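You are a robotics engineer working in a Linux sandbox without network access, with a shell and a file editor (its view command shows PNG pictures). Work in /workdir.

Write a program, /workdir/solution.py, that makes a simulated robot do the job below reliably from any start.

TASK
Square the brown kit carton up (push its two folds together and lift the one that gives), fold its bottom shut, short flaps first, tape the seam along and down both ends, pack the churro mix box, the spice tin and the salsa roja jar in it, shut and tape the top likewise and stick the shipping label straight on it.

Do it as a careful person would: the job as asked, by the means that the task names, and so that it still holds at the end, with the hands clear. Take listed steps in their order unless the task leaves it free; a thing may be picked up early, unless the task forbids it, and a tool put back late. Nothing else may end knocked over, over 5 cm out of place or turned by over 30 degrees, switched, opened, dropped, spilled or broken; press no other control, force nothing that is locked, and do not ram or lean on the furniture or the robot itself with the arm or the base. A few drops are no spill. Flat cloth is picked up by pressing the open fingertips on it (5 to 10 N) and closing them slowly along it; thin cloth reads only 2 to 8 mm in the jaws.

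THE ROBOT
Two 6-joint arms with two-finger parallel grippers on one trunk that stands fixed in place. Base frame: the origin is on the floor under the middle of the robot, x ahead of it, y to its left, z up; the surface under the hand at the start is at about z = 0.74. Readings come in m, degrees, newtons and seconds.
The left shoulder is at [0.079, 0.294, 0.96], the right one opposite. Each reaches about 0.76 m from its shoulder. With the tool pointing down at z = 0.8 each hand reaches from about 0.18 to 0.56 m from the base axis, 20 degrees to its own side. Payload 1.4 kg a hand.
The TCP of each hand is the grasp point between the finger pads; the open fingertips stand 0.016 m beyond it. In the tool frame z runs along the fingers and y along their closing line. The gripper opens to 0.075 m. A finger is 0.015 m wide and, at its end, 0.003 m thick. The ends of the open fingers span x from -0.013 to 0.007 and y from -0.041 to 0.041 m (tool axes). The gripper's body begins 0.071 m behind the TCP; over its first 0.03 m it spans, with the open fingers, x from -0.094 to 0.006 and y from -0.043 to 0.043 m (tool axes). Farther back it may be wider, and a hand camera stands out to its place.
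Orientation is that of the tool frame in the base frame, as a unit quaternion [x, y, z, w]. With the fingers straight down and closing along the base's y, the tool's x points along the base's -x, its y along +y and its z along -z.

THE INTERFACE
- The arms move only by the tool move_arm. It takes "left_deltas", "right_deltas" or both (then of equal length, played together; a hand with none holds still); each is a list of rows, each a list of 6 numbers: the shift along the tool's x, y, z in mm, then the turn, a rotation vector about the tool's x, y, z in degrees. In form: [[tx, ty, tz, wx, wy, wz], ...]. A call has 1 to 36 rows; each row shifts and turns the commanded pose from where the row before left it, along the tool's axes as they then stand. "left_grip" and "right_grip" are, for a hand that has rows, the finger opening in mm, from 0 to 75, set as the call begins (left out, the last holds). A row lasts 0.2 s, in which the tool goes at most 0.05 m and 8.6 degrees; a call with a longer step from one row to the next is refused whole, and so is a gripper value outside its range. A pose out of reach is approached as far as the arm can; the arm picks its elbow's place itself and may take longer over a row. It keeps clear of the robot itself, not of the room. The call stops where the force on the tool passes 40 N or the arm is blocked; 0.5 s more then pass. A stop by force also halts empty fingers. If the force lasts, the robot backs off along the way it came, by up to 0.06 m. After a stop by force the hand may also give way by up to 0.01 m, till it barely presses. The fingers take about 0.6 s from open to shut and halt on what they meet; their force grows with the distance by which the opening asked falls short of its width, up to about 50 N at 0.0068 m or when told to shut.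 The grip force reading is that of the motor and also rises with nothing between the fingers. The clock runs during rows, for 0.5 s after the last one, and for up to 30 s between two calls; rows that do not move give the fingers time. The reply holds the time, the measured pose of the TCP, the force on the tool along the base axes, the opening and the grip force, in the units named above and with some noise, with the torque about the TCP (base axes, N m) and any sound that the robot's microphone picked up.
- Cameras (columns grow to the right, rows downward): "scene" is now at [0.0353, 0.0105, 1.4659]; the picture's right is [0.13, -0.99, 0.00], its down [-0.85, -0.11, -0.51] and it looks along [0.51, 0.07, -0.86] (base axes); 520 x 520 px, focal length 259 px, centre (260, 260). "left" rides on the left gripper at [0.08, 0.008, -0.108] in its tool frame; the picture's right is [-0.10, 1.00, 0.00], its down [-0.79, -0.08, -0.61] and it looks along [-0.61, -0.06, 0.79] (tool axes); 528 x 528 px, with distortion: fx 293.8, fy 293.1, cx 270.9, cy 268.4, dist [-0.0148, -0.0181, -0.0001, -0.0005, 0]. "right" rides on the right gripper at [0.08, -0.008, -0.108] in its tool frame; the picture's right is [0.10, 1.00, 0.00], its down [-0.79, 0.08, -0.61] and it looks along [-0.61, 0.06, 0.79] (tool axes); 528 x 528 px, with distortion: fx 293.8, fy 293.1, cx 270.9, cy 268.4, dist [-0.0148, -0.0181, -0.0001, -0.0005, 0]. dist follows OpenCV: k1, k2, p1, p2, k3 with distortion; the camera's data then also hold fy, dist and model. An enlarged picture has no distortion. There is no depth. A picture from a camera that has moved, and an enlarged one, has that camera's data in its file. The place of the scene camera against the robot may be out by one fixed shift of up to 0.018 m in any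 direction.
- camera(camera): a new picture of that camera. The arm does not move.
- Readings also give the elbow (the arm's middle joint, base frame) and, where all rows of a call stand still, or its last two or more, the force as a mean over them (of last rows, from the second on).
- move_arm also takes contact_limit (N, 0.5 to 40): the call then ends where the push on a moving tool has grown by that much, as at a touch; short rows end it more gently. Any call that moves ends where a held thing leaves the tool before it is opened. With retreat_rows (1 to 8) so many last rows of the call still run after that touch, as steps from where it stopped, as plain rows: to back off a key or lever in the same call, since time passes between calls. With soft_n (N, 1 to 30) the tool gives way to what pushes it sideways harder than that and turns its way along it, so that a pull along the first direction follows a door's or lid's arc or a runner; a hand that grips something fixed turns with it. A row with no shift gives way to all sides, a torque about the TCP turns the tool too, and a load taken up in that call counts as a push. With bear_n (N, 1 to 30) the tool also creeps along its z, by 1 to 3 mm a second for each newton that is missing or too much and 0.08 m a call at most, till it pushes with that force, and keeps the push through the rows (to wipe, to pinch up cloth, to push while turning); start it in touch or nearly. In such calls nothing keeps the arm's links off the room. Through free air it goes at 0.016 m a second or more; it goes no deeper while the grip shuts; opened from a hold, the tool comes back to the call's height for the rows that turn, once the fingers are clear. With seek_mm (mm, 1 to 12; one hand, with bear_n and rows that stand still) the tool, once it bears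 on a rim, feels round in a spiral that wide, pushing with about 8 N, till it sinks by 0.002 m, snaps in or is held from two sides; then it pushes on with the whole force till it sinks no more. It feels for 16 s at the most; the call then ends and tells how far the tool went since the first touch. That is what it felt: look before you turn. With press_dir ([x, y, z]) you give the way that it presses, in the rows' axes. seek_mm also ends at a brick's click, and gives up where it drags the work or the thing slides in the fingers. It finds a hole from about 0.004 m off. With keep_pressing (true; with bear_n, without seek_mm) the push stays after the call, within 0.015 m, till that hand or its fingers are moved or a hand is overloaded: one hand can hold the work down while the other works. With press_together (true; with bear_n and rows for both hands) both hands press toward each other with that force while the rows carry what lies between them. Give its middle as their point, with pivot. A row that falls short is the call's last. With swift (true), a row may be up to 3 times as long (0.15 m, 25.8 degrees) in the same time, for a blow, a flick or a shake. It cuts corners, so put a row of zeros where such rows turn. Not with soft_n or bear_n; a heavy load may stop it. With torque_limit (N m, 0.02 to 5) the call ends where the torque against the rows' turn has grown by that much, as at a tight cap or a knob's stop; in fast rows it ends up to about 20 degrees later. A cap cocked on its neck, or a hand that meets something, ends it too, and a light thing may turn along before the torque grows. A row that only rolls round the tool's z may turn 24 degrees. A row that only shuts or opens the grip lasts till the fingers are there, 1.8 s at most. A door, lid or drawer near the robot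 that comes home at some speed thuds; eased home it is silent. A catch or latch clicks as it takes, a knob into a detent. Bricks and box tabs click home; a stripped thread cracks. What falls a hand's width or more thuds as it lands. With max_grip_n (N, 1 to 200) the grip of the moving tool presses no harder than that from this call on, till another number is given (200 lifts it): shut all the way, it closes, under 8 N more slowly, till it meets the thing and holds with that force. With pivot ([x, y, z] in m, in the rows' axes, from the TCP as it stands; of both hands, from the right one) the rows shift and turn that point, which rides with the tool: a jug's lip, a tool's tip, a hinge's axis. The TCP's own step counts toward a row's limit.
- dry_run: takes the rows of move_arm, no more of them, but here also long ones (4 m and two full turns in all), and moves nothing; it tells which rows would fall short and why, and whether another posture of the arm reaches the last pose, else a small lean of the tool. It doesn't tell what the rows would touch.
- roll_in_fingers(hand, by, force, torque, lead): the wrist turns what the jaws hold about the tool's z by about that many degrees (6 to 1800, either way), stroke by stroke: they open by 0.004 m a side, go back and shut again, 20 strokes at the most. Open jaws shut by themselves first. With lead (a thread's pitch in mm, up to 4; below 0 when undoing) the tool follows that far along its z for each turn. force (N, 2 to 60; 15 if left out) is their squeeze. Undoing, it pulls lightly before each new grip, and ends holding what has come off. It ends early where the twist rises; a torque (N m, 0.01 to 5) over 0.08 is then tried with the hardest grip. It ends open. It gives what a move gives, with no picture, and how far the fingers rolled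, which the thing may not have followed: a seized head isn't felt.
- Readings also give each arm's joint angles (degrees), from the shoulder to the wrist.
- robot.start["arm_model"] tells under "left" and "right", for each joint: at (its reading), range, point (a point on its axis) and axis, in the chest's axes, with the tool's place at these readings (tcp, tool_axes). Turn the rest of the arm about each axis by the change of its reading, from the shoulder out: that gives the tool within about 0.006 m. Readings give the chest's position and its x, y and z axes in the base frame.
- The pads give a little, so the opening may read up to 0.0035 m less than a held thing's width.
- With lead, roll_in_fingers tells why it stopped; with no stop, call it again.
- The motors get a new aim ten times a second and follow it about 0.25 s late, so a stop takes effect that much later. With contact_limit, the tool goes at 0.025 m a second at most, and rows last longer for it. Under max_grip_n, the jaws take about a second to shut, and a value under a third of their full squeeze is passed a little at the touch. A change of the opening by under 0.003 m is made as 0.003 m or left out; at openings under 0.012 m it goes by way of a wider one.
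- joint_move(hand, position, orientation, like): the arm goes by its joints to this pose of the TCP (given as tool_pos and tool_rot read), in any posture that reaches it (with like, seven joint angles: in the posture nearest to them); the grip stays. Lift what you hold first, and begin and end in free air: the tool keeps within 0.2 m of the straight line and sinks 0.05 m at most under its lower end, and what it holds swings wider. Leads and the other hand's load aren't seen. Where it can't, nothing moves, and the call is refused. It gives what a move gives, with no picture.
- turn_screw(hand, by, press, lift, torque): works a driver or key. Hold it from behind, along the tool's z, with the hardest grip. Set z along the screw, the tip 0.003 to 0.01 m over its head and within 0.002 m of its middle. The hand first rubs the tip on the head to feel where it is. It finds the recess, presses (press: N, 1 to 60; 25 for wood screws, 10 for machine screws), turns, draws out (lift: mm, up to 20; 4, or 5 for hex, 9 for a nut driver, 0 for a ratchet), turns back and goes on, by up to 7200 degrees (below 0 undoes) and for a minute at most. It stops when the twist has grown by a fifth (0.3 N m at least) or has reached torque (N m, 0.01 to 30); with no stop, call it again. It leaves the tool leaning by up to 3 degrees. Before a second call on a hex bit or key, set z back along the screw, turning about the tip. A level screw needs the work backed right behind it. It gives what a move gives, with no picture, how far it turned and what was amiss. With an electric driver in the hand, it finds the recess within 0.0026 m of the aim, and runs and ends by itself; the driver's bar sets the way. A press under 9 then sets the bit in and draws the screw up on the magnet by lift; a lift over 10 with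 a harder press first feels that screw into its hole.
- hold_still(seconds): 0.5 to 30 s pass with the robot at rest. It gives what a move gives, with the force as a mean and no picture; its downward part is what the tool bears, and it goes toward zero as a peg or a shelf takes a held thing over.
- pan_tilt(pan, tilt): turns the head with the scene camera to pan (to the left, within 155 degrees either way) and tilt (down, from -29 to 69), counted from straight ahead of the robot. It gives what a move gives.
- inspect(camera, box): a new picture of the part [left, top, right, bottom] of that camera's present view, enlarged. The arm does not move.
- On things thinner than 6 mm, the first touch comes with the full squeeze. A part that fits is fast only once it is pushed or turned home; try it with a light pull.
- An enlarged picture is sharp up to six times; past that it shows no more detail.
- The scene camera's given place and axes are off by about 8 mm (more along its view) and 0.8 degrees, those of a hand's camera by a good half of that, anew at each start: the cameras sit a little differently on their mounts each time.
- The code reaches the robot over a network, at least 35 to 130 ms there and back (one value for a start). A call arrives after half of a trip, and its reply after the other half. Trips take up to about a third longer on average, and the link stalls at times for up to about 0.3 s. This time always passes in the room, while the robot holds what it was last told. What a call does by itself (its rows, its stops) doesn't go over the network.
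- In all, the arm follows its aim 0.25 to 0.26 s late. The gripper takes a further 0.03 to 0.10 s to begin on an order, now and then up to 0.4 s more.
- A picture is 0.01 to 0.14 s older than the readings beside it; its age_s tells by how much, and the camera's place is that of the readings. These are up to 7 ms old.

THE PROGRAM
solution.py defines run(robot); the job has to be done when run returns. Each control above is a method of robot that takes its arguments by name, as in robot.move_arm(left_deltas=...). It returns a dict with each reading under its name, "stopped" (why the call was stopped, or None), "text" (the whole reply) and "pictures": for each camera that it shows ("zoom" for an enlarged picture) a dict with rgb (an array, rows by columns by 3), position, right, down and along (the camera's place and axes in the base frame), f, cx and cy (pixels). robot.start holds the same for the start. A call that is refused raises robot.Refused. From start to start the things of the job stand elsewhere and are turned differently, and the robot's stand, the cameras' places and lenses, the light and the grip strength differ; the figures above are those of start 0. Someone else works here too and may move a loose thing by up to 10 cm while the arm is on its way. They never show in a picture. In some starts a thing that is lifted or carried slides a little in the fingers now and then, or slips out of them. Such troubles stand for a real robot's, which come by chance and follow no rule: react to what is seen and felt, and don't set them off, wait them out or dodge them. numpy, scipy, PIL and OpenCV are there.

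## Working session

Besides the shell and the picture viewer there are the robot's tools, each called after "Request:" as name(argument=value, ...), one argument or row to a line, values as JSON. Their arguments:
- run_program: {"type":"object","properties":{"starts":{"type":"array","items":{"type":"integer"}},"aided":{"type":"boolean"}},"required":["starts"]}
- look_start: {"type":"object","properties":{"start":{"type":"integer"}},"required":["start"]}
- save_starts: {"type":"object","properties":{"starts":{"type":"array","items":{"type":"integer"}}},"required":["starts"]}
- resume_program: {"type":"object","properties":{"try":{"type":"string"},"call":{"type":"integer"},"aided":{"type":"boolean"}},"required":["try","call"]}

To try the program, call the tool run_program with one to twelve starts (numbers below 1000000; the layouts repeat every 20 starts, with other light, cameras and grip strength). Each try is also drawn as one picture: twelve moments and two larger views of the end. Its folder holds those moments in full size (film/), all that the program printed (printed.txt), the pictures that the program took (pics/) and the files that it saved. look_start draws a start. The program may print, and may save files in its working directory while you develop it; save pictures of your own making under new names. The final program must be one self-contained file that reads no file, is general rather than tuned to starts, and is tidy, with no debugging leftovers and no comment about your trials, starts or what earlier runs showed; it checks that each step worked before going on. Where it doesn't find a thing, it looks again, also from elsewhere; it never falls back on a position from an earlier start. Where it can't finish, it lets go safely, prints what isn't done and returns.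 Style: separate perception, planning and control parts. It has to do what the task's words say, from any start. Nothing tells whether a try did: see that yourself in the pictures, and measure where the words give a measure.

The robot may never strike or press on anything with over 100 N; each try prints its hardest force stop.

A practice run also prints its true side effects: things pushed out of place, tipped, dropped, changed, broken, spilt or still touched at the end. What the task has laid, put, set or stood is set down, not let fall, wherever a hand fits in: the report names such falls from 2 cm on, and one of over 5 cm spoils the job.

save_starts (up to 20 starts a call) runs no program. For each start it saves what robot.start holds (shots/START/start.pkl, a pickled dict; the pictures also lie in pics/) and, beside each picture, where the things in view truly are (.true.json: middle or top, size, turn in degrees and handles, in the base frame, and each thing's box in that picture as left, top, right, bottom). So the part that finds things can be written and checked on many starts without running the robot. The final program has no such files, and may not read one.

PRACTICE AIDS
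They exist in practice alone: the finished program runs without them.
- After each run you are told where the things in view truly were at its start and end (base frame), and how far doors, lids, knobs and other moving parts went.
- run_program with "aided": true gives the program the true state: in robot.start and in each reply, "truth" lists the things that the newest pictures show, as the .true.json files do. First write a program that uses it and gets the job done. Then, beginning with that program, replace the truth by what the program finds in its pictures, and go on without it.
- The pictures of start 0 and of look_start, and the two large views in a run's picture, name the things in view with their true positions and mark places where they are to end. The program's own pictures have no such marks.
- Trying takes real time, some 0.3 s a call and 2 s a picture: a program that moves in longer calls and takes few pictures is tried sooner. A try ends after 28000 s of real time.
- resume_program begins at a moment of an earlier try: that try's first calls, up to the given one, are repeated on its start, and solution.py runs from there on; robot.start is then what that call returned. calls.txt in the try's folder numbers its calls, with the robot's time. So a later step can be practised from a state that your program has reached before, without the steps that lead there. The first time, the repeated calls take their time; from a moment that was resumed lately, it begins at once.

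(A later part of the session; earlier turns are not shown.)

```bash
cd /workdir; cat src/70_bench.py src/75_roller.py src/90_run.py
```

```text
# ======================================================================================
# Control: keeping track of the things on the table, and carrying them
# ======================================================================================

SURE, LIKELY = .4, .3  # the least fits at which a thing counts as seen
NEAR, FAR = (.02, .02, 8), (.12, .12, 30)


class NoWay(Failure):
    """No plan was found, so nothing has moved."""


def planned(plan, score, what):
    if score <= -9:
        raise NoWay(f"there is no way to {what}")
    return plan


class Bench:
    def __init__(self, robot):
        self.room = Room()
        self.rig = Rig(robot, self.room)
        self.table = None
        self.carton = None
        self.poses, self.homes = {}, {}
        self.packed = {}  # poses in the carton
        self.fallen = {}  # the poses at which things have slipped out of the fingers

    def rest(self, *hands):
        goals = {hand: rest_pose(hand) for hand in hands if gap(self.rig.tool(hand), rest_pose(hand))[0] > .04}
        if goals:
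            self.rig.travel(goals)

    def idle_hands(self):
        return [hand for hand in HANDS if self.rig.idle(hand)]

    def overview(self):
        return [self.rig.view("scene", CORNERS * [.3, .24, .04] + [.5, y, TABLE + .04]) for y in (.25, -.17, -.6)]

    def survey(self):
        """Finds all things and calibrates the arms and cameras on them."""
        rig, room = self.rig, self.room
        room.solids["unknown"] = UNKNOWN
        rig.face_table()
        rig.travel({hand: rest_pose(hand) for hand in HANDS}, dict.fromkeys(HANDS, OPEN))
        views = self.overview()
        self.table, (carton, fit) = find_table(views), find_flat_carton(views)
        if fit < .15:
            raise Failure("the flat carton is not to be seen")
        carton = carton.place
        found = {name: find_thing(views, name, whereabouts(name, carton, self.table)) for name in SHAPES}
        looks = [look_poses(hand, apply(planar(*carton, TABLE), [.075 - .11 * SIDE[hand], 0, 0]), room.without(), 5)
                 for hand in HANDS]
        for poses in zip(*looks):
            rig.travel(dict(zip(HANDS, poses)))
            views += [rig.view(hand) for hand in HANDS]
        calibration, carton, places, share = calibrate(views, carton, {n: p for n, (p, q) in found.items() if q > SURE})
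        if share < .6:
            raise Failure("the cameras do not agree on the things' places")
        rig.recalibrate(calibration)
        self.table = find_table(views[:3])
        room.solids[LEAFLET] = leaflet_solids(find_leaflet(views[:3], carton)[0])
        self.note_carton(Carton(carton, corner=FLAT))
        self.poses = {}
        for name, place in places.items():
            self.confirm(name, views, resting(name, *place))
        for name in sorted(set(SHAPES) - set(self.poses)):
            self.find(name, whereabouts(name, carton, self.table), views)
        del room.solids["unknown"]

    def note(self, name, T):
        self.poses[name], self.room.solids[name] = T, thing_solids(name, T)
        if name == LABEL:
            self.room.solids["feeder"] = [solid(T, FEEDER_SIZE, FEEDER_MIDDLE)]

    def note_carton(self, carton):
        self.carton, self.room.solids["carton"] = carton, sheets(carton.faces())

    def look_from(self, hand, target):
        rig = self.rig
        rig.travel({hand: look_poses(hand, target, self.room.without(), 1, rig.body(OTHER[hand]))[0]}, {hand: OPEN})
        return rig.view(hand)

    def sight_carton(self, *guesses, hand=None):
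        """The best fit of the carton in a new view, near the guesses or else far around them; the first is favoured."""
        middle = self.carton.T[:3, 3]
        views = [self.look_from(hand, middle) if hand else self.rig.view("scene", middle + CORNERS * [.2, .25, .1])]
        fits = [fit_carton(views, guess, NEAR) for guess in guesses]
        if max(fit for _, fit in fits) < .5:
            fits += [fit_carton(views, guess, FAR) for guess in guesses]
        carton, fit = fits[np.argmax([fit + .04 * (k % len(guesses) == 0) for k, (_, fit) in enumerate(fits)])]
        skews = (-7, 7) if fit < .5 and carton.loose and carton.corner > 70 else ()
        return max([(carton, fit)] + [fit_carton(views, carton.but(corner=carton.corner + skew), NEAR) for skew in skews],
                   key=lambda found: found[1])

    def see_carton(self, *other_guesses):
        """Measures the carton; if need be with the idle hands out of the way, and then with their cameras."""
        found = self.sight_carton(self.carton, *other_guesses)
        for hand in [None] * bool(self.idle_hands()) + self.idle_hands()[::-1]:
            if found[1] < SURE:
                self.rest(*set(self.idle_hands()) - {hand})
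                found = max(found, self.sight_carton(self.carton, *other_guesses, hand=hand), key=lambda found: found[1])
        if found[1] > LIKELY:
            self.note_carton(found[0])
        return found[1] > LIKELY

    def expect_carton(self):
        """Makes sure that the carton has stayed in its place while the hands came to it."""
        carton, fit = self.sight_carton(self.carton)
        if fit > SURE and carton.off(self.carton.place) > .016:
            self.note_carton(carton)
            raise Failure("the carton is not where it was")

    def confirm(self, name, views, T):
        """Whether the views show the thing about at this pose; if so, its true pose is noted."""
        lie = lie_of(name, T)
        place, fit = fit_thing(views, name, place_of(T), (.012, .012, 8), lie)
        if fit > SURE:
            self.note(name, resting(name, *place) @ lie)
        return fit > SURE

    def find(self, name, where=None, views=()):
        """Looks for a thing with the scene camera, then with the idle hands from above."""
        where = where or on_table(self.table)
        others = [apply(T, ROLL * (other == GUN)) for other, T in self.poses.items()
                  if other != name and other in self.room.solids]

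        def allowed(lie):
            def holds(x, y):
                inside = (np.abs(apply(inv(self.carton.ground), np.stack([x, y, 0 * x], -1))[..., :2]) < [END + .01, FLANK + .01]).all(-1)
                boxed = inside & (self.carton.stance != LYING and lie[2, 3] < .09)
                return np.all([where(x, y), ~boxed] + [np.hypot(x - p[0], y - p[1]) > .04 for p in others], 0)
            return holds

        if not views:
            self.rest(*self.idle_hands())
        views, lies = list(views) or self.overview(), [FLAT_LIE]
        hands = sorted(self.idle_hands(), reverse=name == GUN)
        lookouts = [(hand, (self.table[0] + depth, SIDE[hand] * y))
                    for hand in hands for depth, y in ((.15, .15), (.25, .05), (.15, .35 if hand == LEFT else .5))]
        if name in self.fallen:
            lies += fallen_lies(name) + [pose((self.carton.lid[2, 3] + BOARD - TABLE) * Z)] * int(self.carton.long.min() > 80)
            lookouts = [(hand, self.fallen[name][:2, 3]) for hand in hands[:1]] + lookouts
        for hand, target in [(None, None)] + lookouts:
            if hand:
                self.rest(*set(self.idle_hands()) - {hand})
                views.append(self.look_from(hand, np.array([*target, TABLE])))
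            place, fit, lie = max(((*find_thing(some, name, allowed(lie), lie), lie) for some in (views, views[-1:]) for lie in lies),
                                  key=lambda found: found[1] + .15 * (found[2] is FLAT_LIE))
            if fit > SURE:
                return self.note(name, resting(name, *place) @ lie)
        raise Failure(f"the {name} is not to be seen")

    def take(self, hand, name, grasp):
        """Picks a thing up; false, after a new look for it, if it is not where it was or is missed."""
        rig, believed = self.rig, self.poses[name]
        rig.travel({hand: backed(believed @ grasp, APPROACH)}, {hand: OPEN})
        views = [rig.view(hand)]
        neighbours = [other for other in GOODS if other != name and other in self.room.solids and gap(self.poses[other], believed)[0] < .13]
        for other in neighbours:
            self.confirm(other, views, self.poses[other])
        if not self.confirm(name, views, believed):
            self.find(name)
            self.note(name, min(self.poses[name] @ symmetries(name), key=lambda T: gap(T, believed)[1]))
            if (np.array(gap(self.poses[name], believed)) > [.015, 16 if name == JAR else 10]).any():
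                return False
            rig.travel({hand: backed(self.poses[name] @ grasp, APPROACH)}, {hand: OPEN})
        at = self.poses[name] @ grasp
        if ease(hand, at[None], hand_balls(OPEN), sum((self.room.solids[other] for other in neighbours), []))[1] < -.001:
            return False
        rig.stroke({hand: [backed(at, .045), at]}, wait=.2)
        if gap(rig.tool(hand), at)[0] < .012:
            rig.grip({hand: 0}, max_grip_n=SQUEEZES[name])
            if abs(rig.widths[hand] - gripped_width(name, grasp[:3, 1])) < .006:
                del self.room.solids[name]
                self.homes.setdefault(name, self.poses[name])
                rig.loads[hand] = Load(name, inv(rig.tool(hand)) @ self.poses[name], WEIGHTS[name], ROLL * (name == GUN))
                rig.stroke({hand: [shifted(at, (.05 if name == GUN else .02) * Z)]})
                return True
        rig.grip({hand: OPEN}, max_grip_n=200)
        rig.stroke({hand: [backed(at, APPROACH)]})
        self.find(name)
        return False

    def put(self, hand, goal):
        """Sets what the hand holds down at the goal and backs away."""
        rig, load = self.rig, self.rig.loads[hand]
        at = goal @ inv(load.T)
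        rig.travel({hand: shifted(at, (.04 if load.name == GUN else .02) * Z)})
        rig.stroke({hand: [shifted(at, -.002 * Z)]}, speed=.08)
        if not rig.holds(hand):
            raise Failure(f"the {load.name} has slipped out of the fingers")
        rig.loads[hand] = None
        rig.stroke({hand: [at]})
        rig.grip({hand: OPEN}, max_grip_n=200)
        self.note(load.name, resting(load.name, *place_of(rig.tool(hand) @ load.T)))
        rig.stroke({hand: [backed(at, APPROACH)]}, speed=.2)
        if not self.confirm(load.name, [rig.view(hand)], self.poses[load.name]):
            self.find(load.name)

    def carry(self, name, choose, hands=HANDS):
        """Carries a thing to the best of the goals; choose() gives these and their costs."""
        for _ in range(3):
            hand, grasp, goal = plan_transfer(name, self.poses[name], *choose(), self.room.without(name), hands)
            self.rest(*set(self.idle_hands()) - {hand})
            if self.take(hand, name, grasp):
                return self.put(hand, goal)
        raise Failure(f"the {name} could not be picked up")

    def lay_flat(self, name):
        """Rolls a fallen thing back, a quarter turn at a time: it is let go where it tips the rest of the way."""
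        def choose():
            quarters = quarters_rolled(self.poses[name])
            places = free_places(name, self.poses[name][:2, 3], self.table, self.room.without(name, "table"), Swept(cartons=[self.carton]))
            rolls = (-105, -112) if abs(quarters) == 2 else (28 * quarters, 38 * quarters)
            goals = [places @ pose(rise * Z) @ tipped(name, roll) for rise in (0, .013) for roll in rolls]
            return np.concatenate(goals), np.concatenate([effort(places, self.poses[name]) + .15 * k for k in range(4)])

        for _ in range(4):
            if (np.array(gap(lie_of(name, self.poses[name]), FLAT_LIE)) < [.005, 5]).all():
                return
            self.carry(name, choose)
        raise Failure(f"the {name} does not lie as it should")

    def retrieve(self, name):
        """Sees to a thing that has slipped out of the fingers."""
        if name not in self.room.solids:
            T = inv(self.carton.ground) @ self.fallen[name]
            if name in GOODS and self.carton.stance == ON_BOTTOM and (np.abs(T[:2, 3]) < [END - .02, FLANK - .02]).all():
                self.packed[name] = resting_in(name, T)
                return
            self.find(name)
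        self.lay_flat(name)

    def back_off(self):
        """Draws the hands back from whatever they touch, each the way that gains it most room."""
        rig, solids = self.rig, self.room.without()
        for hand in HANDS:
            if rig.loads[hand] and not rig.holds(hand):
                self.fallen[rig.loads[hand].name] = rig.tool(hand) @ rig.loads[hand].T
                rig.loads[hand] = None
            if not rig.loads[hand] and rig.openings[hand] < rig.widths[hand] - .0015:
                rig.grip({hand: min(rig.widths[hand] + .015, OPEN)}, max_grip_n=200)
        with contextlib.suppress(Stopped):
            rig.relax()
        for hand in 4 * sorted(HANDS, key=lambda hand: bool(rig.loads[hand])):
            T = rig.tool(hand)
            ways = unit([Z, -T[:3, 2], Z - T[:3, 2], Z - T[:3, 2] + SIDE[hand] * Y - X, Z + SIDE[hand] * Y, Z + X])
            q, margin = inverse(hand, np.array([T] + [shifted(T, .04 * way) for way in ways]))
            body = arm_balls(hand, q, rig.balls(hand))
            rooms = np.minimum([clearance(*body, solids), apart(body, rig.body(OTHER[hand])) - .01], .04)
            gains = np.where(margin > 0, rooms.min(0) + rooms.sum(0), -1)
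            if rooms[:, 0].min() < .025 and gains[1:].max() > -1:
                rig.stroke({hand: [shifted(T, .04 * ways[gains[1:].argmax()])]}, speed=.08, heedless=True)

    def let_go(self):
        """Frees the hands, sets down what they hold and takes them to their rests."""
        self.back_off()
        self.rest(*self.idle_hands())
        for hand in HANDS:
            load = self.rig.loads[hand]
            if load and load.name != LABEL:
                self.put(hand, self.poses[load.name])
        self.rest(*HANDS)


# ======================================================================================
# Control: the tape gun's roller
# ======================================================================================

FEELING = 2.5  # a touch too light for tape to stick


class Roller:
    """Guides the roller along the tape's way.

    Sight and touch tell how far it is off its reckoned place: by one shift in the room and one that turns with the gun.
    """

    def __init__(self, rig, carton):
        self.rig, self.carton = rig, carton
        self.errors, self.doubt = np.zeros(6), np.diag([.007, .007, .007, .009, .006, .004]) ** 2
        self.aside, self.drag, self.left_lag = 0., 0., None
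        self.follow()

    def gun(self):
        return self.rig.tool(RIGHT) @ self.rig.loads[RIGHT].T

    def error(self, gun):
        return self.errors[:3] + gun[:3, :3] @ self.errors[3:]

    def learn(self, direction, value, noise):
        """Takes in the error that was measured along a direction, and tells by how much that was a surprise."""
        row = np.r_[direction, direction @ self.gun()[:3, :3]]
        gain, surprise = self.doubt @ row / (row @ self.doubt @ row + noise ** 2), value - row @ self.errors
        self.errors, self.doubt = self.errors + gain * surprise, self.doubt - np.outer(gain, row @ self.doubt)
        return surprise

    def follow(self):
        """While the left hand holds the carton, it feels how that sways or slides."""
        lag = None if self.rig.idle(LEFT) else self.rig.lag(LEFT) * [1, 1, 0]
        if lag is not None and self.left_lag is not None:
            self.carton = self.carton.but(place=self.carton.place + self.left_lag - lag)
        self.left_lag = lag

    def sight(self):
        """Measures the gun with the scene camera, unless its hub is hidden."""
        view = self.rig.view("scene", apply(self.gun(), HUB) + .06 * CORNERS, bare=[RIGHT])
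        values, directions, fit = find_hub(view, self.gun())
        if fit > SURE:
            for direction, value in zip(directions, values):
                self.learn(direction, value, .005)

    def aim(self, along, elevation, off=0., force=0., drag=0.):
        gun, push = on_seam(self.carton, along, elevation, off)
        held = self.rig.loads[RIGHT].T
        return Aim(shifted(gun, self.aside * gun[:3, 2] - self.error(gun)) @ inv(held),
                   force * push + drag * np.cross(push, gun[:3, 2]), apply(held, ROLLER))

    def come(self, along, elevation):
        self.rig.travel({RIGHT: self.aim(along, elevation, .035).T})
        self.sight()
        self.glide((along, elevation, .01))

    def glide(self, *steps):
        """Takes the roller through places (along, elevation, off) without pressing."""
        self.rig.stroke({RIGHT: [self.aim(*step) for step in steps]})
        self.follow()

    def bear(self, along, elevation, force=LAYING, rolling=False):
        """Presses at a place, or rolls to it; tells how much deeper than expected the roller went."""
        rig = self.rig
        rig.stroke({RIGHT: [self.aim(along, elevation, 0, force, rolling * self.drag)]}, speed=.1)
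        self.follow()
        gun, push = on_seam(self.carton, along, elevation)
        error = (apply(gun, ROLLER) - apply(self.gun(), ROLLER)) @ push
        if rolling and error - self.error(gun) @ push < -.015:
            raise Failure("the roller has run off the carton")
        self.doubt[:3, :3] += .003 ** 2 * np.outer(push, push)
        self.drag = rolling * np.clip(rig.exerted(RIGHT) @ np.cross(push, gun[:3, 2]), -1.5, 2.5)
        return -self.learn(push, error, .001)

    def feel(self, along, elevation):
        """Feels for the carton and stays just off it."""
        if np.linalg.norm(self.rig.lag(RIGHT)) > .009:
            self.rig.restate(RIGHT, self.rig.commanded[RIGHT])
        for _ in range(4):
            deeper = self.bear(along, elevation, FEELING)
            self.glide((along, elevation, .002))
            if deeper < .008:
                return
        raise Failure("the roller does not meet the carton")

    def land(self, along, elevation):
        """Comes down on the carton from close by, since a press from afar makes the roller swerve."""
        self.feel(along, elevation)
        self.bear(along, elevation)

    def roll(self, places, taped):
        """Rolls from the first place through the others. Where no tape is heard to run on bare card, it tries again to either side."""
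        for start, end in zip(places, places[1:]):
            for swerve in (0, .013, -.026, None):
                self.bear(*end, LAYING + .5 * bool(swerve), rolling=True)
                if taped or self.rig.heard("rip"):
                    break
                if swerve is None:
                    raise Failure("the tape does not take")
                self.glide((*end, .01))
                self.aside += swerve
                self.glide((*start, .01))
                self.land(*start)


def run(robot):
    job = Job(robot)
    steps = job.steps()
    try:
        while steps:
            job.attempt(*steps[0][1:])
            steps.pop(0)
    except (Failure, robot.Refused) as failure:
        print(f"Stopped because {failure}. Not done:", "; ".join(step[0] for step in steps))
    for ending in (job.let_go, job.return_gun, job.let_go):
        try:
            ending()
        except (Failure, robot.Refused) as failure:
            print(f"Could not tidy up: {failure}")
```

```bash
cd /workdir; cat src/54_carton.py
```

```text
# ======================================================================================
# Planning: strokes on the carton
# ======================================================================================

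SKID = .006  # so far open, the right hand's lower finger rides on the table and the upper one meets the fold
FOLD_TIPS = {LEFT: fingertip(0, -1), RIGHT: fingertip(SKID, 1)}
SQUEEZE, CARTON_WEIGHT = 10., .9


def poses_of(aims):
    return np.array([aim.T for aim in aims])


def fold_aim(carton, hand, style, along, up, force=(0, 0), lean=51):
    """A fingertip at a place in the carton's cross-section."""
    tilt, skew = style
    R = rot(Z, skew) @ rot(X, tilt) @ frame(SIDE[hand] * sin(lean) * X - cos(lean) * Z, -Y)
    return Aim(carton.ground @ placed(R, FOLD_TIPS[hand], np.array([along, 0, up])),
               carton.ground[:3, :3] @ [force[0], 0, force[1]], FOLD_TIPS[hand])


def raising(carton, styles, corner, push, slack=0.):
    """Both hands on the two folds at this corner angle, pushed toward each other."""
    fold = np.array([LENGTH / 2, BOARD]) + (BREADTH + slack) * np.array([cos(corner), sin(corner)])
    force = push * unit(fold + [LENGTH / 2, 0])
    lean = np.interp(corner, [50, 100], [51, 62])
    return {LEFT: fold_aim(carton, LEFT, styles[LEFT], -LENGTH / 2 - slack, .002, (force[0], -3), lean),
            RIGHT: fold_aim(carton, RIGHT, styles[RIGHT], *fold, -force)}


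def skidding(carton, styles, off, up, push=0., press=0.):
    """Both hands beside the folds of the flat carton."""
    return {LEFT: fold_aim(carton, LEFT, styles[LEFT], -LENGTH / 2 - off, .002 + up, (push, -press)),
            RIGHT: fold_aim(carton, RIGHT, styles[RIGHT], LENGTH / 2 + BREADTH + off, .007 + up, (-push, -press))}


def squaring_strokes(carton, styles):
    steps = [skidding(carton, styles, .02, up) for up in (.04, 0)] + [raising(carton, styles, c, 0) for c in (30, 70, 100, 135)]
    return {hand: poses_of([step[hand] for step in steps]) for hand in HANDS}


def plan_squaring(places, table, solids):
    """For each place of the flat carton: each hand's tilt and skew for squaring it there, and a score."""
    styles = {LEFT: [(tilt, skew) for tilt in (0, 10, 20) for skew in (-15, 0, 15)], RIGHT: [(0, skew) for skew in (-25, -12, 0)]}
    origin = Carton((0, 0, 0), corner=FLAT)
    strokes = {hand: np.array([squaring_strokes(origin, dict.fromkeys(HANDS, style))[hand] for style in styles[hand]])
               for hand in HANDS}
    dislikes = {hand: np.abs(np.array(styles[hand]) - [10 * (hand == LEFT), 0]).sum(1) / 100 for hand in HANDS}
    outline = edge_points(origin.faces())
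    for place in places:
        T = planar(*place, 0)
        room = clearance(apply(T, outline), 0, solids[1:])
        if min(apply(T, [[-.14, 0, 0], [.29, 0, 0]])[:, 0]) < table[0] + .04 or room < .001:
            yield None, -9
        else:
            scores = {hand: graded(merit(hand, T @ strokes[hand], hand_balls(0), solids, .005), dislikes[hand]) for hand in HANDS}
            yield ({hand: styles[hand][scores[hand].argmax()] for hand in HANDS},
                   sum(score.max() for score in scores.values()) - 40 * max(.016 - room, 0))


def attitudes(directions, rolls=range(0, 360, 30)):
    return np.array([frame(z, Z + .01 * Y) @ rot(Z, roll) for z in directions for roll in rolls])


def cone(axis, angles):
    """Directions at these angles from an axis."""
    axes = frame(axis, np.array([.3, .5, .8]))
    return [axes @ (sin(a) * heading(b) + cos(a) * Z) for a in angles for b in np.arange(0, 360, min(360, 15 / (sin(a) + .01)))]


def touching(hand, strokes, boards, solids, width=0., spare=0.):
    """The merit of strokes (n, steps, 4, 4) in which only the tips may touch each step's boards, or come within the spare distance."""
    balls = hand_balls(width)
    merits = merit(hand, strokes, balls, solids, .012)
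    away = np.linalg.norm(balls[:, None, :3] - [fingertip(width, finger) for finger in (-1, 1)], axis=-1).min(1)
    body = np.c_[balls[:, :3], balls[:, 3] + np.minimum(.08 * away - .002, .004)][away > .012]
    for k, step in enumerate(boards):
        keep = merits > 0
        middles, radii = arm_balls(hand, inverse(hand, strokes[keep, k])[0], body)
        merits[keep] = np.minimum(merits[keep], (clearance(middles, radii, step) + .005 - spare) / (.008 + spare))
    return merits


def at_tips(axes, points, tip=fingertip()):
    """Tool poses (n, steps, 4, 4) with axes (n, steps or 1, 3, 3) that have the tip at the points (steps, 3)."""
    axes = np.broadcast_to(axes, (len(axes), len(points), 3, 3))
    poses = np.broadcast_to(np.eye(4), axes.shape[:2] + (4, 4)).copy()
    poses[..., :3, :3], poses[..., :3, 3] = axes, points - axes @ tip
    return poses


def approached(strokes, shifts, steps=(0,)):
    """Strokes (n, steps, 4, 4) followed by the poses from which they are begun or to which they are left."""
    extra = strokes[:, steps].copy()
    extra[..., :3, 3] += shifts
    return np.concatenate([strokes, extra], 1)


def graded(merits, dislikes):
    return np.where(merits > 0, merits - dislikes, -9)


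def pick(strokes, merits, dislikes):
    scores = graded(merits, dislikes)
    return strokes[scores.argmax()], scores.max()


def strained(hand, poses, forces):
    """The joint angles that are commanded for the fingertips to exert the forces, and the share of each that they then exert."""
    q = inverse(hand, poses)[0]
    yielding, share = straining(hand, q, fingertip(), forces)
    return q + yielding, share


STRAINED_SLACK = .012  # the robot keeps the commanded postures apart as well, but they need less room


def pick_pair(strokes, scores, balls, enough=.03, forces=None):
    """The best stroke of each hand among those in which the two arms keep apart, step by step."""
    best, bodies = {}, {}
    for hand in HANDS:
        usable = np.flatnonzero(scores[hand] > -9)
        if not len(usable):
            return None, -9
        poses = strokes[hand][usable]
        q = np.stack([inverse(hand, poses)[0]] + ([strained(hand, poses, forces[hand][usable])[0]] if forces else []), 1)
        middles, radii = arm_balls(hand, q, balls[hand])
        intrusion = (radii - SIDE[hand] * middles[..., 1]).max(-1).mean((1, 2))
        chosen = np.union1d(*(np.argsort(weight * intrusion - scores[hand][usable])[:12] for weight in (0, 25)))
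        best[hand], bodies[hand] = usable[chosen], (middles[chosen], radii)
    slack = STRAINED_SLACK * np.arange(1 + bool(forces))
    room = np.array([(apart((middles, bodies[LEFT][1]), bodies[RIGHT]).min(-1) + slack).min(-1) for middles in bodies[LEFT][0]])
    joint = graded(np.minimum(1.5 * room / enough - .5, 1), 1 - (scores[LEFT][best[LEFT], None] + scores[RIGHT][best[RIGHT]]) / 2)
    chosen = np.unravel_index(joint.argmax(), joint.shape)
    return {hand: strokes[hand][best[hand][k]] for hand, k in zip(HANDS, chosen)}, joint.max()


PAD_SLANTS = [(0, 0)] + [(r * cos(a), r * sin(a)) for r in (7, 14) for a in range(0, 360, 45)]  # up to here the rubber meets a board
BARE_SLANTS = [(r * cos(a), r * sin(a)) for r in (28, 42, 55) for a in range(0, 360, 45)]


def slanted(normal, slants, rolls=range(0, 360, 30)):
    """Tool axes that lean from a board's inward normal by these angles toward the tool's x and y, and how far they lean."""
    leans = np.array([turn([y, -x, 0]) for x, y in slants])
    return (attitudes([normal], rolls)[:, None] @ leans).reshape(-1, 3, 3), np.tile(np.linalg.norm(slants, axis=1), len(rolls))


def sliding_way(flat, goal, solids):
    """The places through which the flat carton comes to the goal, on a bow where that takes it round something."""
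    outline = edge_points(flat.but(place=(0, 0, 0)).faces())
    shares = np.linspace(0, 1, 9)[:, None]

    def way(bow):
        return flat.place + shares * (goal - flat.place) + 4 * shares * (1 - shares) * bow

    def score(bow):
        room = clearance(np.array([apply(planar(*place, 0), outline) for place in way(bow)[1:-1]]), 0, solids[1:])
        return np.minimum(room, .02).sum() - np.abs(bow) @ [.1, .1, .0003]

    return way(max(np.array(list(itertools.product((0, -.02, -.04), (0, -.03), (0, 6)))), key=score))[::2]


def plan_sliding(start, goal, table, solids):
    """Fingertips pressed on the flat carton along its way, and their opening: both hands steer it, or else the right one draws it."""
    path = np.array([planar(*place, TABLE) for place in sliding_way(start, goal.place, solids)])

    def presses(hand, alongs, slants, width):
        axes, leans = slanted(-Z, slants)
        spots = np.array([(x, y, .009 + .02 * max(x, 0)) for x in alongs for y in (0, -.035, -.075)])
        strokes = np.concatenate([path @ at_tips(axes[:, None], spot[None]) for spot in spots])
        merits = merit(hand, approached(strokes, .03 * Z), hand_balls(width), solids, .012) * (strokes[..., 0, 3].min(1) > table[0] + .03)
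        return strokes, graded(merits, np.tile(leans / 50, len(spots)) + np.repeat(3 * np.abs(spots - [alongs[0], 0, 0]).sum(1), len(axes)))

    if abs(goal.place[2] - start.place[2]) > 5:
        strokes, scores = {}, {}
        for hand, alongs in ((LEFT, (-.06, -.085, -.02)), (RIGHT, (.17, .22))):
            strokes[hand], scores[hand] = presses(hand, alongs, PAD_SLANTS, 0)
        poses, score = pick_pair(strokes, scores, dict.fromkeys(HANDS, hand_balls(0)))
        if score > -9:
            return (poses, 0), score
    strokes, scores = presses(RIGHT, (.075, .03, .12), [(0, 0), (8, 0), (15, 0), (-12, 0)], OPEN)
    return ({RIGHT: strokes[scores.argmax()]}, OPEN), scores.max()


def turning_path(start, goal, angle, lift):
    """Poses of the carton as it is lifted, rolled about its length and set down."""
    corners = apply(inv(start.T), start.faces().reshape(-1, 3))
    path = [start.T]
    for t in np.linspace(0, 1, 2 + max(1, abs(angle) // 22)):
        place = start.place + (goal.place - start.place) * t
        middle = start.T[:3, 3] + (goal.T[:3, 3] - start.T[:3, 3]) * t
        R = rot(Z, place[2] - start.place[2]) @ start.T[:3, :3] @ rot(X, angle * t)
        path.append(pose([*middle[:2], TABLE + lift - (corners @ R[2]).min()], R))
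    return np.array(path + [pose(goal.T[:3, 3], path[-1][:3, :3])])


LEADING_GAP = .07  # of the fingers round a flap


def plan_flap_grip(carton, end, wall, path, bends, solids):
    """A hand that holds a flap, bent out by these angles along the carton's path: its poses, then those to come from and to leave to."""
    side = rot(Y, 180 - 90 * WALLS.index(wall))
    crease = side @ ([0, end * LONG_HINGE, (BREADTH + BOARD) / 2] if wall in LONG else [0, end * SHORT_HINGE, (LENGTH + BOARD) / 2])
    flaps = path @ np.array([pose(crease, side @ rot(X, end * bend)) for bend in bends])
    styles = np.array(list(itertools.product((0, -.022, .022, -.04, .04), (.042, .053, .064), range(-60, 61, 10), (-1, 1))))
    grips = np.array([pose([along, end * out, 0], rot(Z, lean) @ frame(-end * Y, sign * X)) for along, out, lean, sign in styles])
    balls = hand_balls(LEADING_GAP)
    flap = solid(np.eye(4), [LENGTH if wall in LONG else BREADTH, 2 * FLAP, 0])
    fitting = clearance(np.array([apply(grip, balls[:, :3]) for grip in grips]), balls[:, 3], [flap]) > .007
    styles, grips = styles[fitting], grips[fitting]
    strokes = approached(flaps @ grips[:, None], .06 * end * np.array([path[0, :3, 1], flaps[-1, :3, 1]]), (0, -1))
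    others = sheets(np.delete(carton.faces(), 4 + 2 * WALLS.index(wall) + (end > 0), 0))
    boards = [[(T @ inv(carton.T) @ board, half) for board, half in others] for T in (*path, path[0], path[-1])]
    plans = []
    for hand in HANDS:
        merits = np.minimum(*(touching(hand, strokes[:, steps], [boards[k] for k in steps], solids, width, .01)
                              for steps, width in (([0, -3, -2, -1], LEADING_GAP), (range(1, len(path) - 1), BOARD))))
        crossing = np.maximum(-SIDE[hand] * apply_all(strokes[:, 0], -.2 * Z)[:, 1], 0)
        poses, score = pick(strokes, merits, np.abs(styles - [0, .042, 0, 0]) @ [6, 8, .003, 0] + 4 * crossing + .3 * (wall in SHORT))
        plans.append(((hand, poses), score))
    return max(plans, key=lambda plan: plan[1])


def plan_leading(start, goal, solids):
    """Sliding the carton by one of the flaps that stand out."""
    path = turning_path(start, goal, 0, .002)
    if start.stance == LYING:
        flaps = itertools.product([-1] * (not start.base) + [1] * bool(start.long.max() < 20), ("back", *SHORT))
    else:
        flaps = [(1, wall) for wall, angle in zip(LONG, start.long) if angle < 20]
    return max((plan_flap_grip(start, *flap, path, np.zeros(len(path)), solids) for flap in flaps),
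               key=lambda plan: plan[1], default=(None, -9))


STANDING = np.array([(0, 0, 0), (20, 3, .004), (40, 0, .016), (60, 4, .018), (78, 7, .012), (78, 7, 0), (90, -4, 0)])  # roll, flap's bend, lift
FIRST_BENDS = (18, 0), (26, 4), (34, 10)  # of the flap as it is taken, and how much of that stays


def plan_standing(lying, goal, solids):
    """Rolling the carton up by the upper flap of its near end; its far lower edge is set down first."""
    corners = apply(inv(lying.T), lying.faces().reshape(-1, 3))
    edge = np.array([0, corners[:, 1].max(), -FLANK])
    upright = pose(goal.T[:3, 3], goal.ground[:3, :3] @ rot(X, -90))
    path = []
    for roll, _, lift in STANDING:
        t = min(roll / STANDING[-2, 0], 1)
        R = rot(Z, t * (goal.place[2] - lying.place[2])) @ lying.T[:3, :3] @ rot(X, -roll)
        path.append(placed(R, edge, apply(lying.T, edge) * (1 - t) + apply(upright, edge) * t + lift * Z))
    for bend, lasting in FIRST_BENDS:
        plan, score = plan_flap_grip(lying, -1, "back", np.array(path), np.r_[bend, STANDING[1:, 1] + lasting], solids)
        if score > -9:
            return plan, score - .6 * (lasting > 0) - .07 * lasting
    return plan, score


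TURNING_GAPS = .07, .055, .04  # of the left fingers


def plan_turning(start, goal, angle, solids):
    """For a carton with a shut end: the left hand's two fingertips turn it, the right hand's one is its pivot."""
    path = turning_path(start, goal, angle, .015 if angle else .003)
    ends = {hand: apply_all(path, -SIDE[hand] * END * X) for hand in HANDS}
    boards = [[solid(T, [2 * END, .25, 2 * FLANK])] for T in path]
    styles = np.array(list(itertools.product([-14, -7, 0, 6, 12] + [-45, -30, 28, 40] * (not angle), range(0, 360, 15))))
    grips = np.array([rot(X, roll) @ frame(X, Z) @ rot(Y, skew) for skew, roll in styles])
    left = at_tips(path[:, :3, :3] @ grips[:, None], ends[LEFT])
    outward = .025 * path[[0, -1], :3, 0]
    picks = [(*pick(left, touching(LEFT, approached(left, -outward, (0, -1)), boards, solids, width),
                    np.abs(styles[:, 0]) / 70 + 15 * (TURNING_GAPS[0] - width)), width) for width in TURNING_GAPS]
    left, left_score, width = max(picks, key=lambda found: found[1])
    yaws = np.array([rot(Z, azimuth(T[:3, 0])) for T in path])
    axes, leans = slanted(-X, PAD_SLANTS + BARE_SLANTS)
    right = at_tips(yaws @ axes[:, None], ends[RIGHT])
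    right, right_score = pick(right, touching(RIGHT, approached(right, outward, (0, -1)), boards, solids), leans / 100)
    return ({LEFT: left, RIGHT: right}, path[:, :3, 0], width), min(left_score, right_score)


def on_flap(carton, wall, angle, radius, along=0.):
    """A point on the outside of an upper flap that is folded in by the angle, and the way to push it."""
    out = {"left": -X, "right": X, "front": Y, "back": -Y}[wall]
    hinge = out * LENGTH / 2 + (SHORT_HINGE - LONG_HINGE) * Z if wall in SHORT else out * BREADTH / 2
    normal = out * cos(angle) + Z * sin(angle)
    point = hinge + radius * (Z * cos(angle) - out * sin(angle)) + BOARD * normal + along * (Y if wall in SHORT else X)
    return apply(carton.lid, point), -carton.lid[:3, :3] @ normal


def against_flap(carton, wall, steps, axes, along):
    """For shut fingers with axes (n, steps or 1, 3, 3) that just touch a flap at each angle and radius: the strokes, the flap's
    normals, how far the tips stay off it because its edge meets the fingers' side, and the ways in which they push."""
    points, normals = map(np.array, zip(*(on_flap(carton, wall, angle, radius, along) for angle, radius in steps)))
    radial = np.array([on_flap(carton, wall, angle, radius + 1, along)[0] for angle, radius in steps]) - points
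    strokes = at_tips(axes, points)
    out, ahead = (np.einsum("nsij,si->nsj", strokes[..., :3, :3], axis) @ (finger_edges(0) - fingertip()).T for axis in (radial, normals))
    off, more = (np.where(out < reach - np.array(steps)[:, 1:], ahead, 0).max(-1) for reach in (FLAP, FLAP + .01))
    strokes[..., :3, 3] -= off[..., None] * normals
    return strokes, normals, off, unit(.01 * normals - (more - off)[..., None] * radial)


CREASED = 27  # the angle at which a short flap rests after its creasing


def plan_creasing(carton, wall, solids):
    """Bending a flap in between the jaws, which unlike a push cannot set a loose carton askew."""
    plans = []
    for deepest in (54, 50, 45):
        bends = -np.array([0, .33 * deepest, .66 * deepest, deepest, CREASED])
        plan, score = plan_flap_grip(carton, 1, wall, np.array([carton.T] * len(bends)), bends, solids)
        plans.append((plan, score + (deepest - 47) / 10 * (score > -9)))
    return max(plans, key=lambda plan: plan[1])


def plan_overbending(carton, solids):
    """Each hand bends its creased short flap far past level with its shut fingers, which may lie along it at last."""
    steps = [(0, .058), (30, .058), (58, .056), (85, .052), (108, .052), (128, .055), (152, .058)]
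    boards = [sheets(carton.but(short=max(angle, CREASED)).faces()) for angle, _ in steps[:-2]]
    boards += 2 * [sheets(carton.faces()[[0, 2, 5, 9]])]
    styles = np.array(list(itertools.product(range(0, 24, 4), (-20, -10, 0, 10, 20), (-20, -10, 0, 10, 20))))
    strokes, scores, pushes = {}, {}, {}
    for hand in HANDS:
        axes = np.array([carton.lid[:3, :3] @ rot(X, roll) @ rot(Y, -SIDE[hand] * lean) @ frame(-Z, heading(yaw - 90))
                         for lean, yaw, roll in styles])
        strokes[hand], pushes[hand], off, _ = against_flap(carton, hand, steps, axes[:, None], -.036)
        passing = clearance(*arm_balls(hand, inverse(hand, strokes[hand][:, -2])[0], hand_balls(0)), sheets(carton.faces()[[5]]))
        merits = np.minimum(touching(hand, strokes[hand], boards, solids), passing / .015)
        scores[hand] = graded(merits, np.abs(styles - [8, 0, 0]) @ [.01, .005, .008] + 60 * np.maximum(off[:, -1] - .004, 0))
    poses, score = pick_pair(strokes, scores, dict.fromkeys(HANDS, hand_balls(0)), .02)
    return (poses, pushes), score


ALONG_SEAM = {LEFT: -.055, RIGHT: .015}  # where each hand works on the long flaps
PLOUGHING = 0, 18, 36, 54, 66, 78, 90  # the angles through which a long flap is folded
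RADII = {LEFT: (.06, .056, .054, .055, .056, .055, .053), RIGHT: (.06, .056, .054, .052, .053, .054, .052)}  # of the fingertips meanwhile
STRAYING = {LEFT: (4, 4, 4, 4, 4, 3, 2), RIGHT: (4, 4, 4, 3, 1.6, 1.5, 1.3)}  # the most force with which they keep to these
GRIPPING_GAP, HOLDING_GAP = .06, .042  # of the left fingers round the near flap, and on both flaps
PINNING, BACKING = 19., 4.5  # the forces that hold the flaps down, and the carton against a push
SPREADING = 10, 11, 13, PINNING
SPRUNG = 50  # the angle to which a shut long flap springs back


def ploughs(carton, hand, axes):
    """Strokes, with the poses to come from, in which the shut fingers' side bears steeply on a long flap's edge; and their pushes."""
    strokes, _, _, pushes = against_flap(carton, LONG[hand == LEFT], list(zip(PLOUGHING, RADII[hand])), axes, ALONG_SEAM[hand])
    return approached(strokes, -.025 * pushes[:, :1]), pushes


def plan_long_flaps(carton, solids):
    """The right hand ploughs the far flap down while the left grips the near one, and pins it while the left ploughs the near one
    down, twists on the spot and spreads its fingers over both."""
    R, count = carton.lid[:3, :3], len(PLOUGHING)

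    def boards(far, near):
        return sheets(carton.but(short=90, long=np.minimum([far, near], 90)).faces())

    def awkward(pushes, best, span):
        return np.abs(np.degrees(np.arcsin(-pushes[:, :3, 2])) - best).max(1) / span

    def weak(hand, poses):
        return 5 * (1 - strained(hand, poses, -PINNING * Z)[1])

    def steady(strokes, *forces):
        return np.broadcast_to(forces, (len(strokes), len(forces), 3))

    pins = attitudes(cone(unit([-.5, .1, -1]), (0, 12, 24)), range(0, 360, 20))
    axes = np.concatenate([R @ np.array([rot(X, roll * share) for share in (1, 1, 1, 1, .8, .3, 0)]) @ pins[:, None] for roll in (15, 30, 36, 42)])
    right, pushes = ploughs(carton, RIGHT, axes)
    usable = awkward(pushes, 58, 15) < 1
    right, pushes = right[usable], pushes[usable]
    merits = touching(RIGHT, right, [boards(angle + 25, 0) for angle in PLOUGHING] + [boards(0, 0)], solids)
    swinging = sheets([carton.but(long=angle).faces()[9] for angle in (30, 45)])
    passing = clearance(*arm_balls(RIGHT, inverse(RIGHT, right[:, count - 1])[0], hand_balls(0)), swinging)
    merits = np.minimum(merits, (passing - .014) / .018)
    scores = {RIGHT: graded(merits, awkward(pushes, 58, 15) + 1 + right[:, count - 1, 2, 2] + weak(RIGHT, right[:, count - 1]))}
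    forces = {RIGHT: np.concatenate([10 * pushes, steady(right, 0 * Z, *[R @ [0, -BACKING, -PINNING]] * count, *[-PINNING * Z] * 5)], 1)}

    styles = np.array(list(itertools.product((10, 20, 28, 36, 45), (-10, 0, 10, 20), (-60, -90), (0, 10, 20))))
    leans = np.array([rot(Y, -lean) @ frame(-Z, -X) for lean in styles[:, 0]])
    holds = np.array([rot(Z, yaw) for yaw in styles[:, 1]]) @ leans

    def twisted(share, least=0):
        return np.array([R @ rot(X, max(roll * share, least)) @ hold @ rot(Z, twist * share) for hold, (_, _, twist, roll) in zip(holds, styles)])[:, None]

    left, pushes = ploughs(carton, LEFT, twisted(1))
    grip, normal = on_flap(carton, "back", 0, .048, ALONG_SEAM[LEFT])
    spot = on_flap(carton, "back", 90, RADII[LEFT][-1], ALONG_SEAM[LEFT])[0][None]
    left = np.concatenate([left, at_tips(twisted(.5, 8), spot), at_tips(twisted(0, 8), spot),
                           *(at_tips(twisted(0, roll), spot, fingertip(HOLDING_GAP, -1)) for roll in (8, 0)),
                           approached(at_tips(R @ leans[:, None], grip[None] + BOARD / 2 * normal, 0 * Z), .055 * Z)], 1)
    merits = touching(LEFT, left, [boards(90, angle + 25) for angle in PLOUGHING], solids)
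    scores[LEFT] = graded(merits, awkward(pushes, 50, 30) + np.abs(styles[:, :2] - [20, 0]) @ [.01, .005] + weak(LEFT, left[:, count + 4]))
    forces[LEFT] = np.concatenate([steady(left, *[R @ [0, BACKING, -4]] * (count + 1)), 10 * pushes, steady(left, 0 * Z, *np.outer(SPREADING, -Z))], 1)
    steps = {LEFT: [-2] * (count + 1) + [*range(count + 5)], RIGHT: [*range(count + 1)] + [count - 1] * (count + 5)}
    poses, score = pick_pair({LEFT: left[:, steps[LEFT]], RIGHT: right[:, steps[RIGHT]]}, scores,
                             {LEFT: hand_balls(HOLDING_GAP + .01), RIGHT: hand_balls(0)}, .02, forces)
    if poses is None:
        return None, score
    strokes = {LEFT: poses[LEFT][count + 1:-4], RIGHT: poses[RIGHT][:count + 1]}
    pushes = {hand: ploughs(carton, hand, strokes[hand][None, :count, :3, :3])[1][0] for hand in HANDS}
    return (poses[LEFT][0], strokes, pushes, poses[LEFT][-4:]), score


def gun_pose(roller, way, elevation):
    """The upright gun with its roller at a point; at elevation 0 the handle leads along the way."""
    u = -(way * cos(elevation) + Z * sin(elevation))
    v = Z * cos(elevation) - way * sin(elevation)
    return placed(np.c_[u, v, np.cross(u, v)], ROLLER, roller)


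BEND = np.pi / 2 * ROLLER_RADIUS  # the roller's way round an edge
BRINK, TAIL = END + BEND + .012, END + BEND + .052  # where the tape is pressed on a wall, from above down
FIRST_WALL, LAST_WALLS = 112, (2, 10, 18, 26)  # the gun's elevation on the right wall, and the choices on the left one
TAPE_WAY = [[(-TAIL, FIRST_WALL), (-BRINK, FIRST_WALL)], [(-END + .016, 100), (-.06, 95), (-.02, 92)],
            [(-.02, 92), (.018, 68), (.055, 40), (END - .022, 6)]]  # places and elevations up to the left wall
CUTTING = [(TAIL + .015, 40, .008), (TAIL + .015, 65, .02), (TAIL + .015, 65, .05)]
TAPING_GRASP = gun_grasp(1, -2)
LAYING, HOLDING = 6.5, np.array([-2.5, 0, -17])  # the forces with which tape is rolled on, and the carton held against that


def on_seam(carton, along, elevation, off=0.):
    """The gun with its roller on the tape's way, counted from the middle toward the left end, and the way to press."""
    past = abs(along) - END
    angle = 90 * np.clip(past / BEND, 0, 1)
    normal = -np.sign(along) * sin(angle) * X + cos(angle) * Z
    touch = np.array([-np.clip(along, -END, END), 0, BOARD - max(past - BEND, 0)])
    roller = apply(carton.lid, touch + (ROLLER_RADIUS + off) * normal)
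    return gun_pose(roller, -carton.lid[:3, 0], elevation), -carton.lid[:3, :3] @ normal


def plan_taping(carton, solids):
    """The gun's elevation on the left wall, and the left hand's hold on the top meanwhile."""
    axes = attitudes(cone(-Z, (0, 15, 28, 40, 50)))
    spots = np.array(list(itertools.product((-.08, -.045, 0), (-.05, 0, .04), [BOARD])))
    holds = np.concatenate([at_tips(axes[:, None], apply(carton.lid, [spot])) for spot in spots])
    merits = touching(LEFT, approached(holds, .03 * Z), [sheets(carton.but(short=90, long=90).faces())], solids)
    holds, spots, merits = holds[merits > 0, 0], spots.repeat(len(axes), 0)[merits > 0], merits[merits > 0]
    force, bare = carton.lid[:3, :3] @ HOLDING, hand_balls(gripped_width(GUN))
    commanded, share = strained(LEFT, holds, force)
    lefts = [arm_balls(LEFT, q, hand_balls(0)) for q in (inverse(LEFT, holds)[0], commanded)]
    dislikes = 1.2 * (1 + holds[:, 2, 2]) + 2 * np.abs(spots[:, 1]) + 3 * (1 - share)
    plans = []
    for last in LAST_WALLS * bool(len(holds)):
        steps = [on_seam(carton, along, last, off) for along, off in ((END + BEND, .02), (BRINK, 0), (TAIL + .012, 0))]
        q, margin = inverse(RIGHT, np.array([gun @ TAPING_GRASP for gun, _ in steps]))
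        pressing = q + straining(RIGHT, q, apply(inv(TAPING_GRASP), ROLLER), (LAYING + 1) * steps[-1][1])[0]
        rights = arm_balls(RIGHT, q, np.vstack([bare, thing_balls(GUN, inv(TAPING_GRASP))])), arm_balls(RIGHT, np.vstack([q, pressing]), bare)
        own = min(clearance(*rights[1], PLATFORM).min() / .015, (margin.min() - 2) / 8, 1)
        if own > 0:
            room = np.min([apart(left, (middle, radii)) for left, (middles, radii) in zip(lefts, rights) for middle in middles], 0)
            hold, score = pick(holds, np.minimum(np.minimum(merits, own), (room - .012) / .022), dislikes)
            plans.append(((last, Aim(hold, force)), score))
    return max(plans, key=lambda plan: plan[1], default=(None, -9))


def tapability(carton, solids):
    """Positive where both arms can shut and tape the carton, even if it turns a little meanwhile."""
    cartons = [carton.but(place=carton.place + [0, 0, yaw]) for yaw in (-3, 3)]
    guns = [on_seam(turned, *step)[0] for turned in cartons for step in (*sum(TAPE_WAY, []), *CUTTING)]
    return min((inverse(RIGHT, guns @ TAPING_GRASP)[1].min() - 4) / 10, plan_taping(cartons[1], solids)[1] + .2,
               plan_long_flaps(carton, solids)[1])
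```

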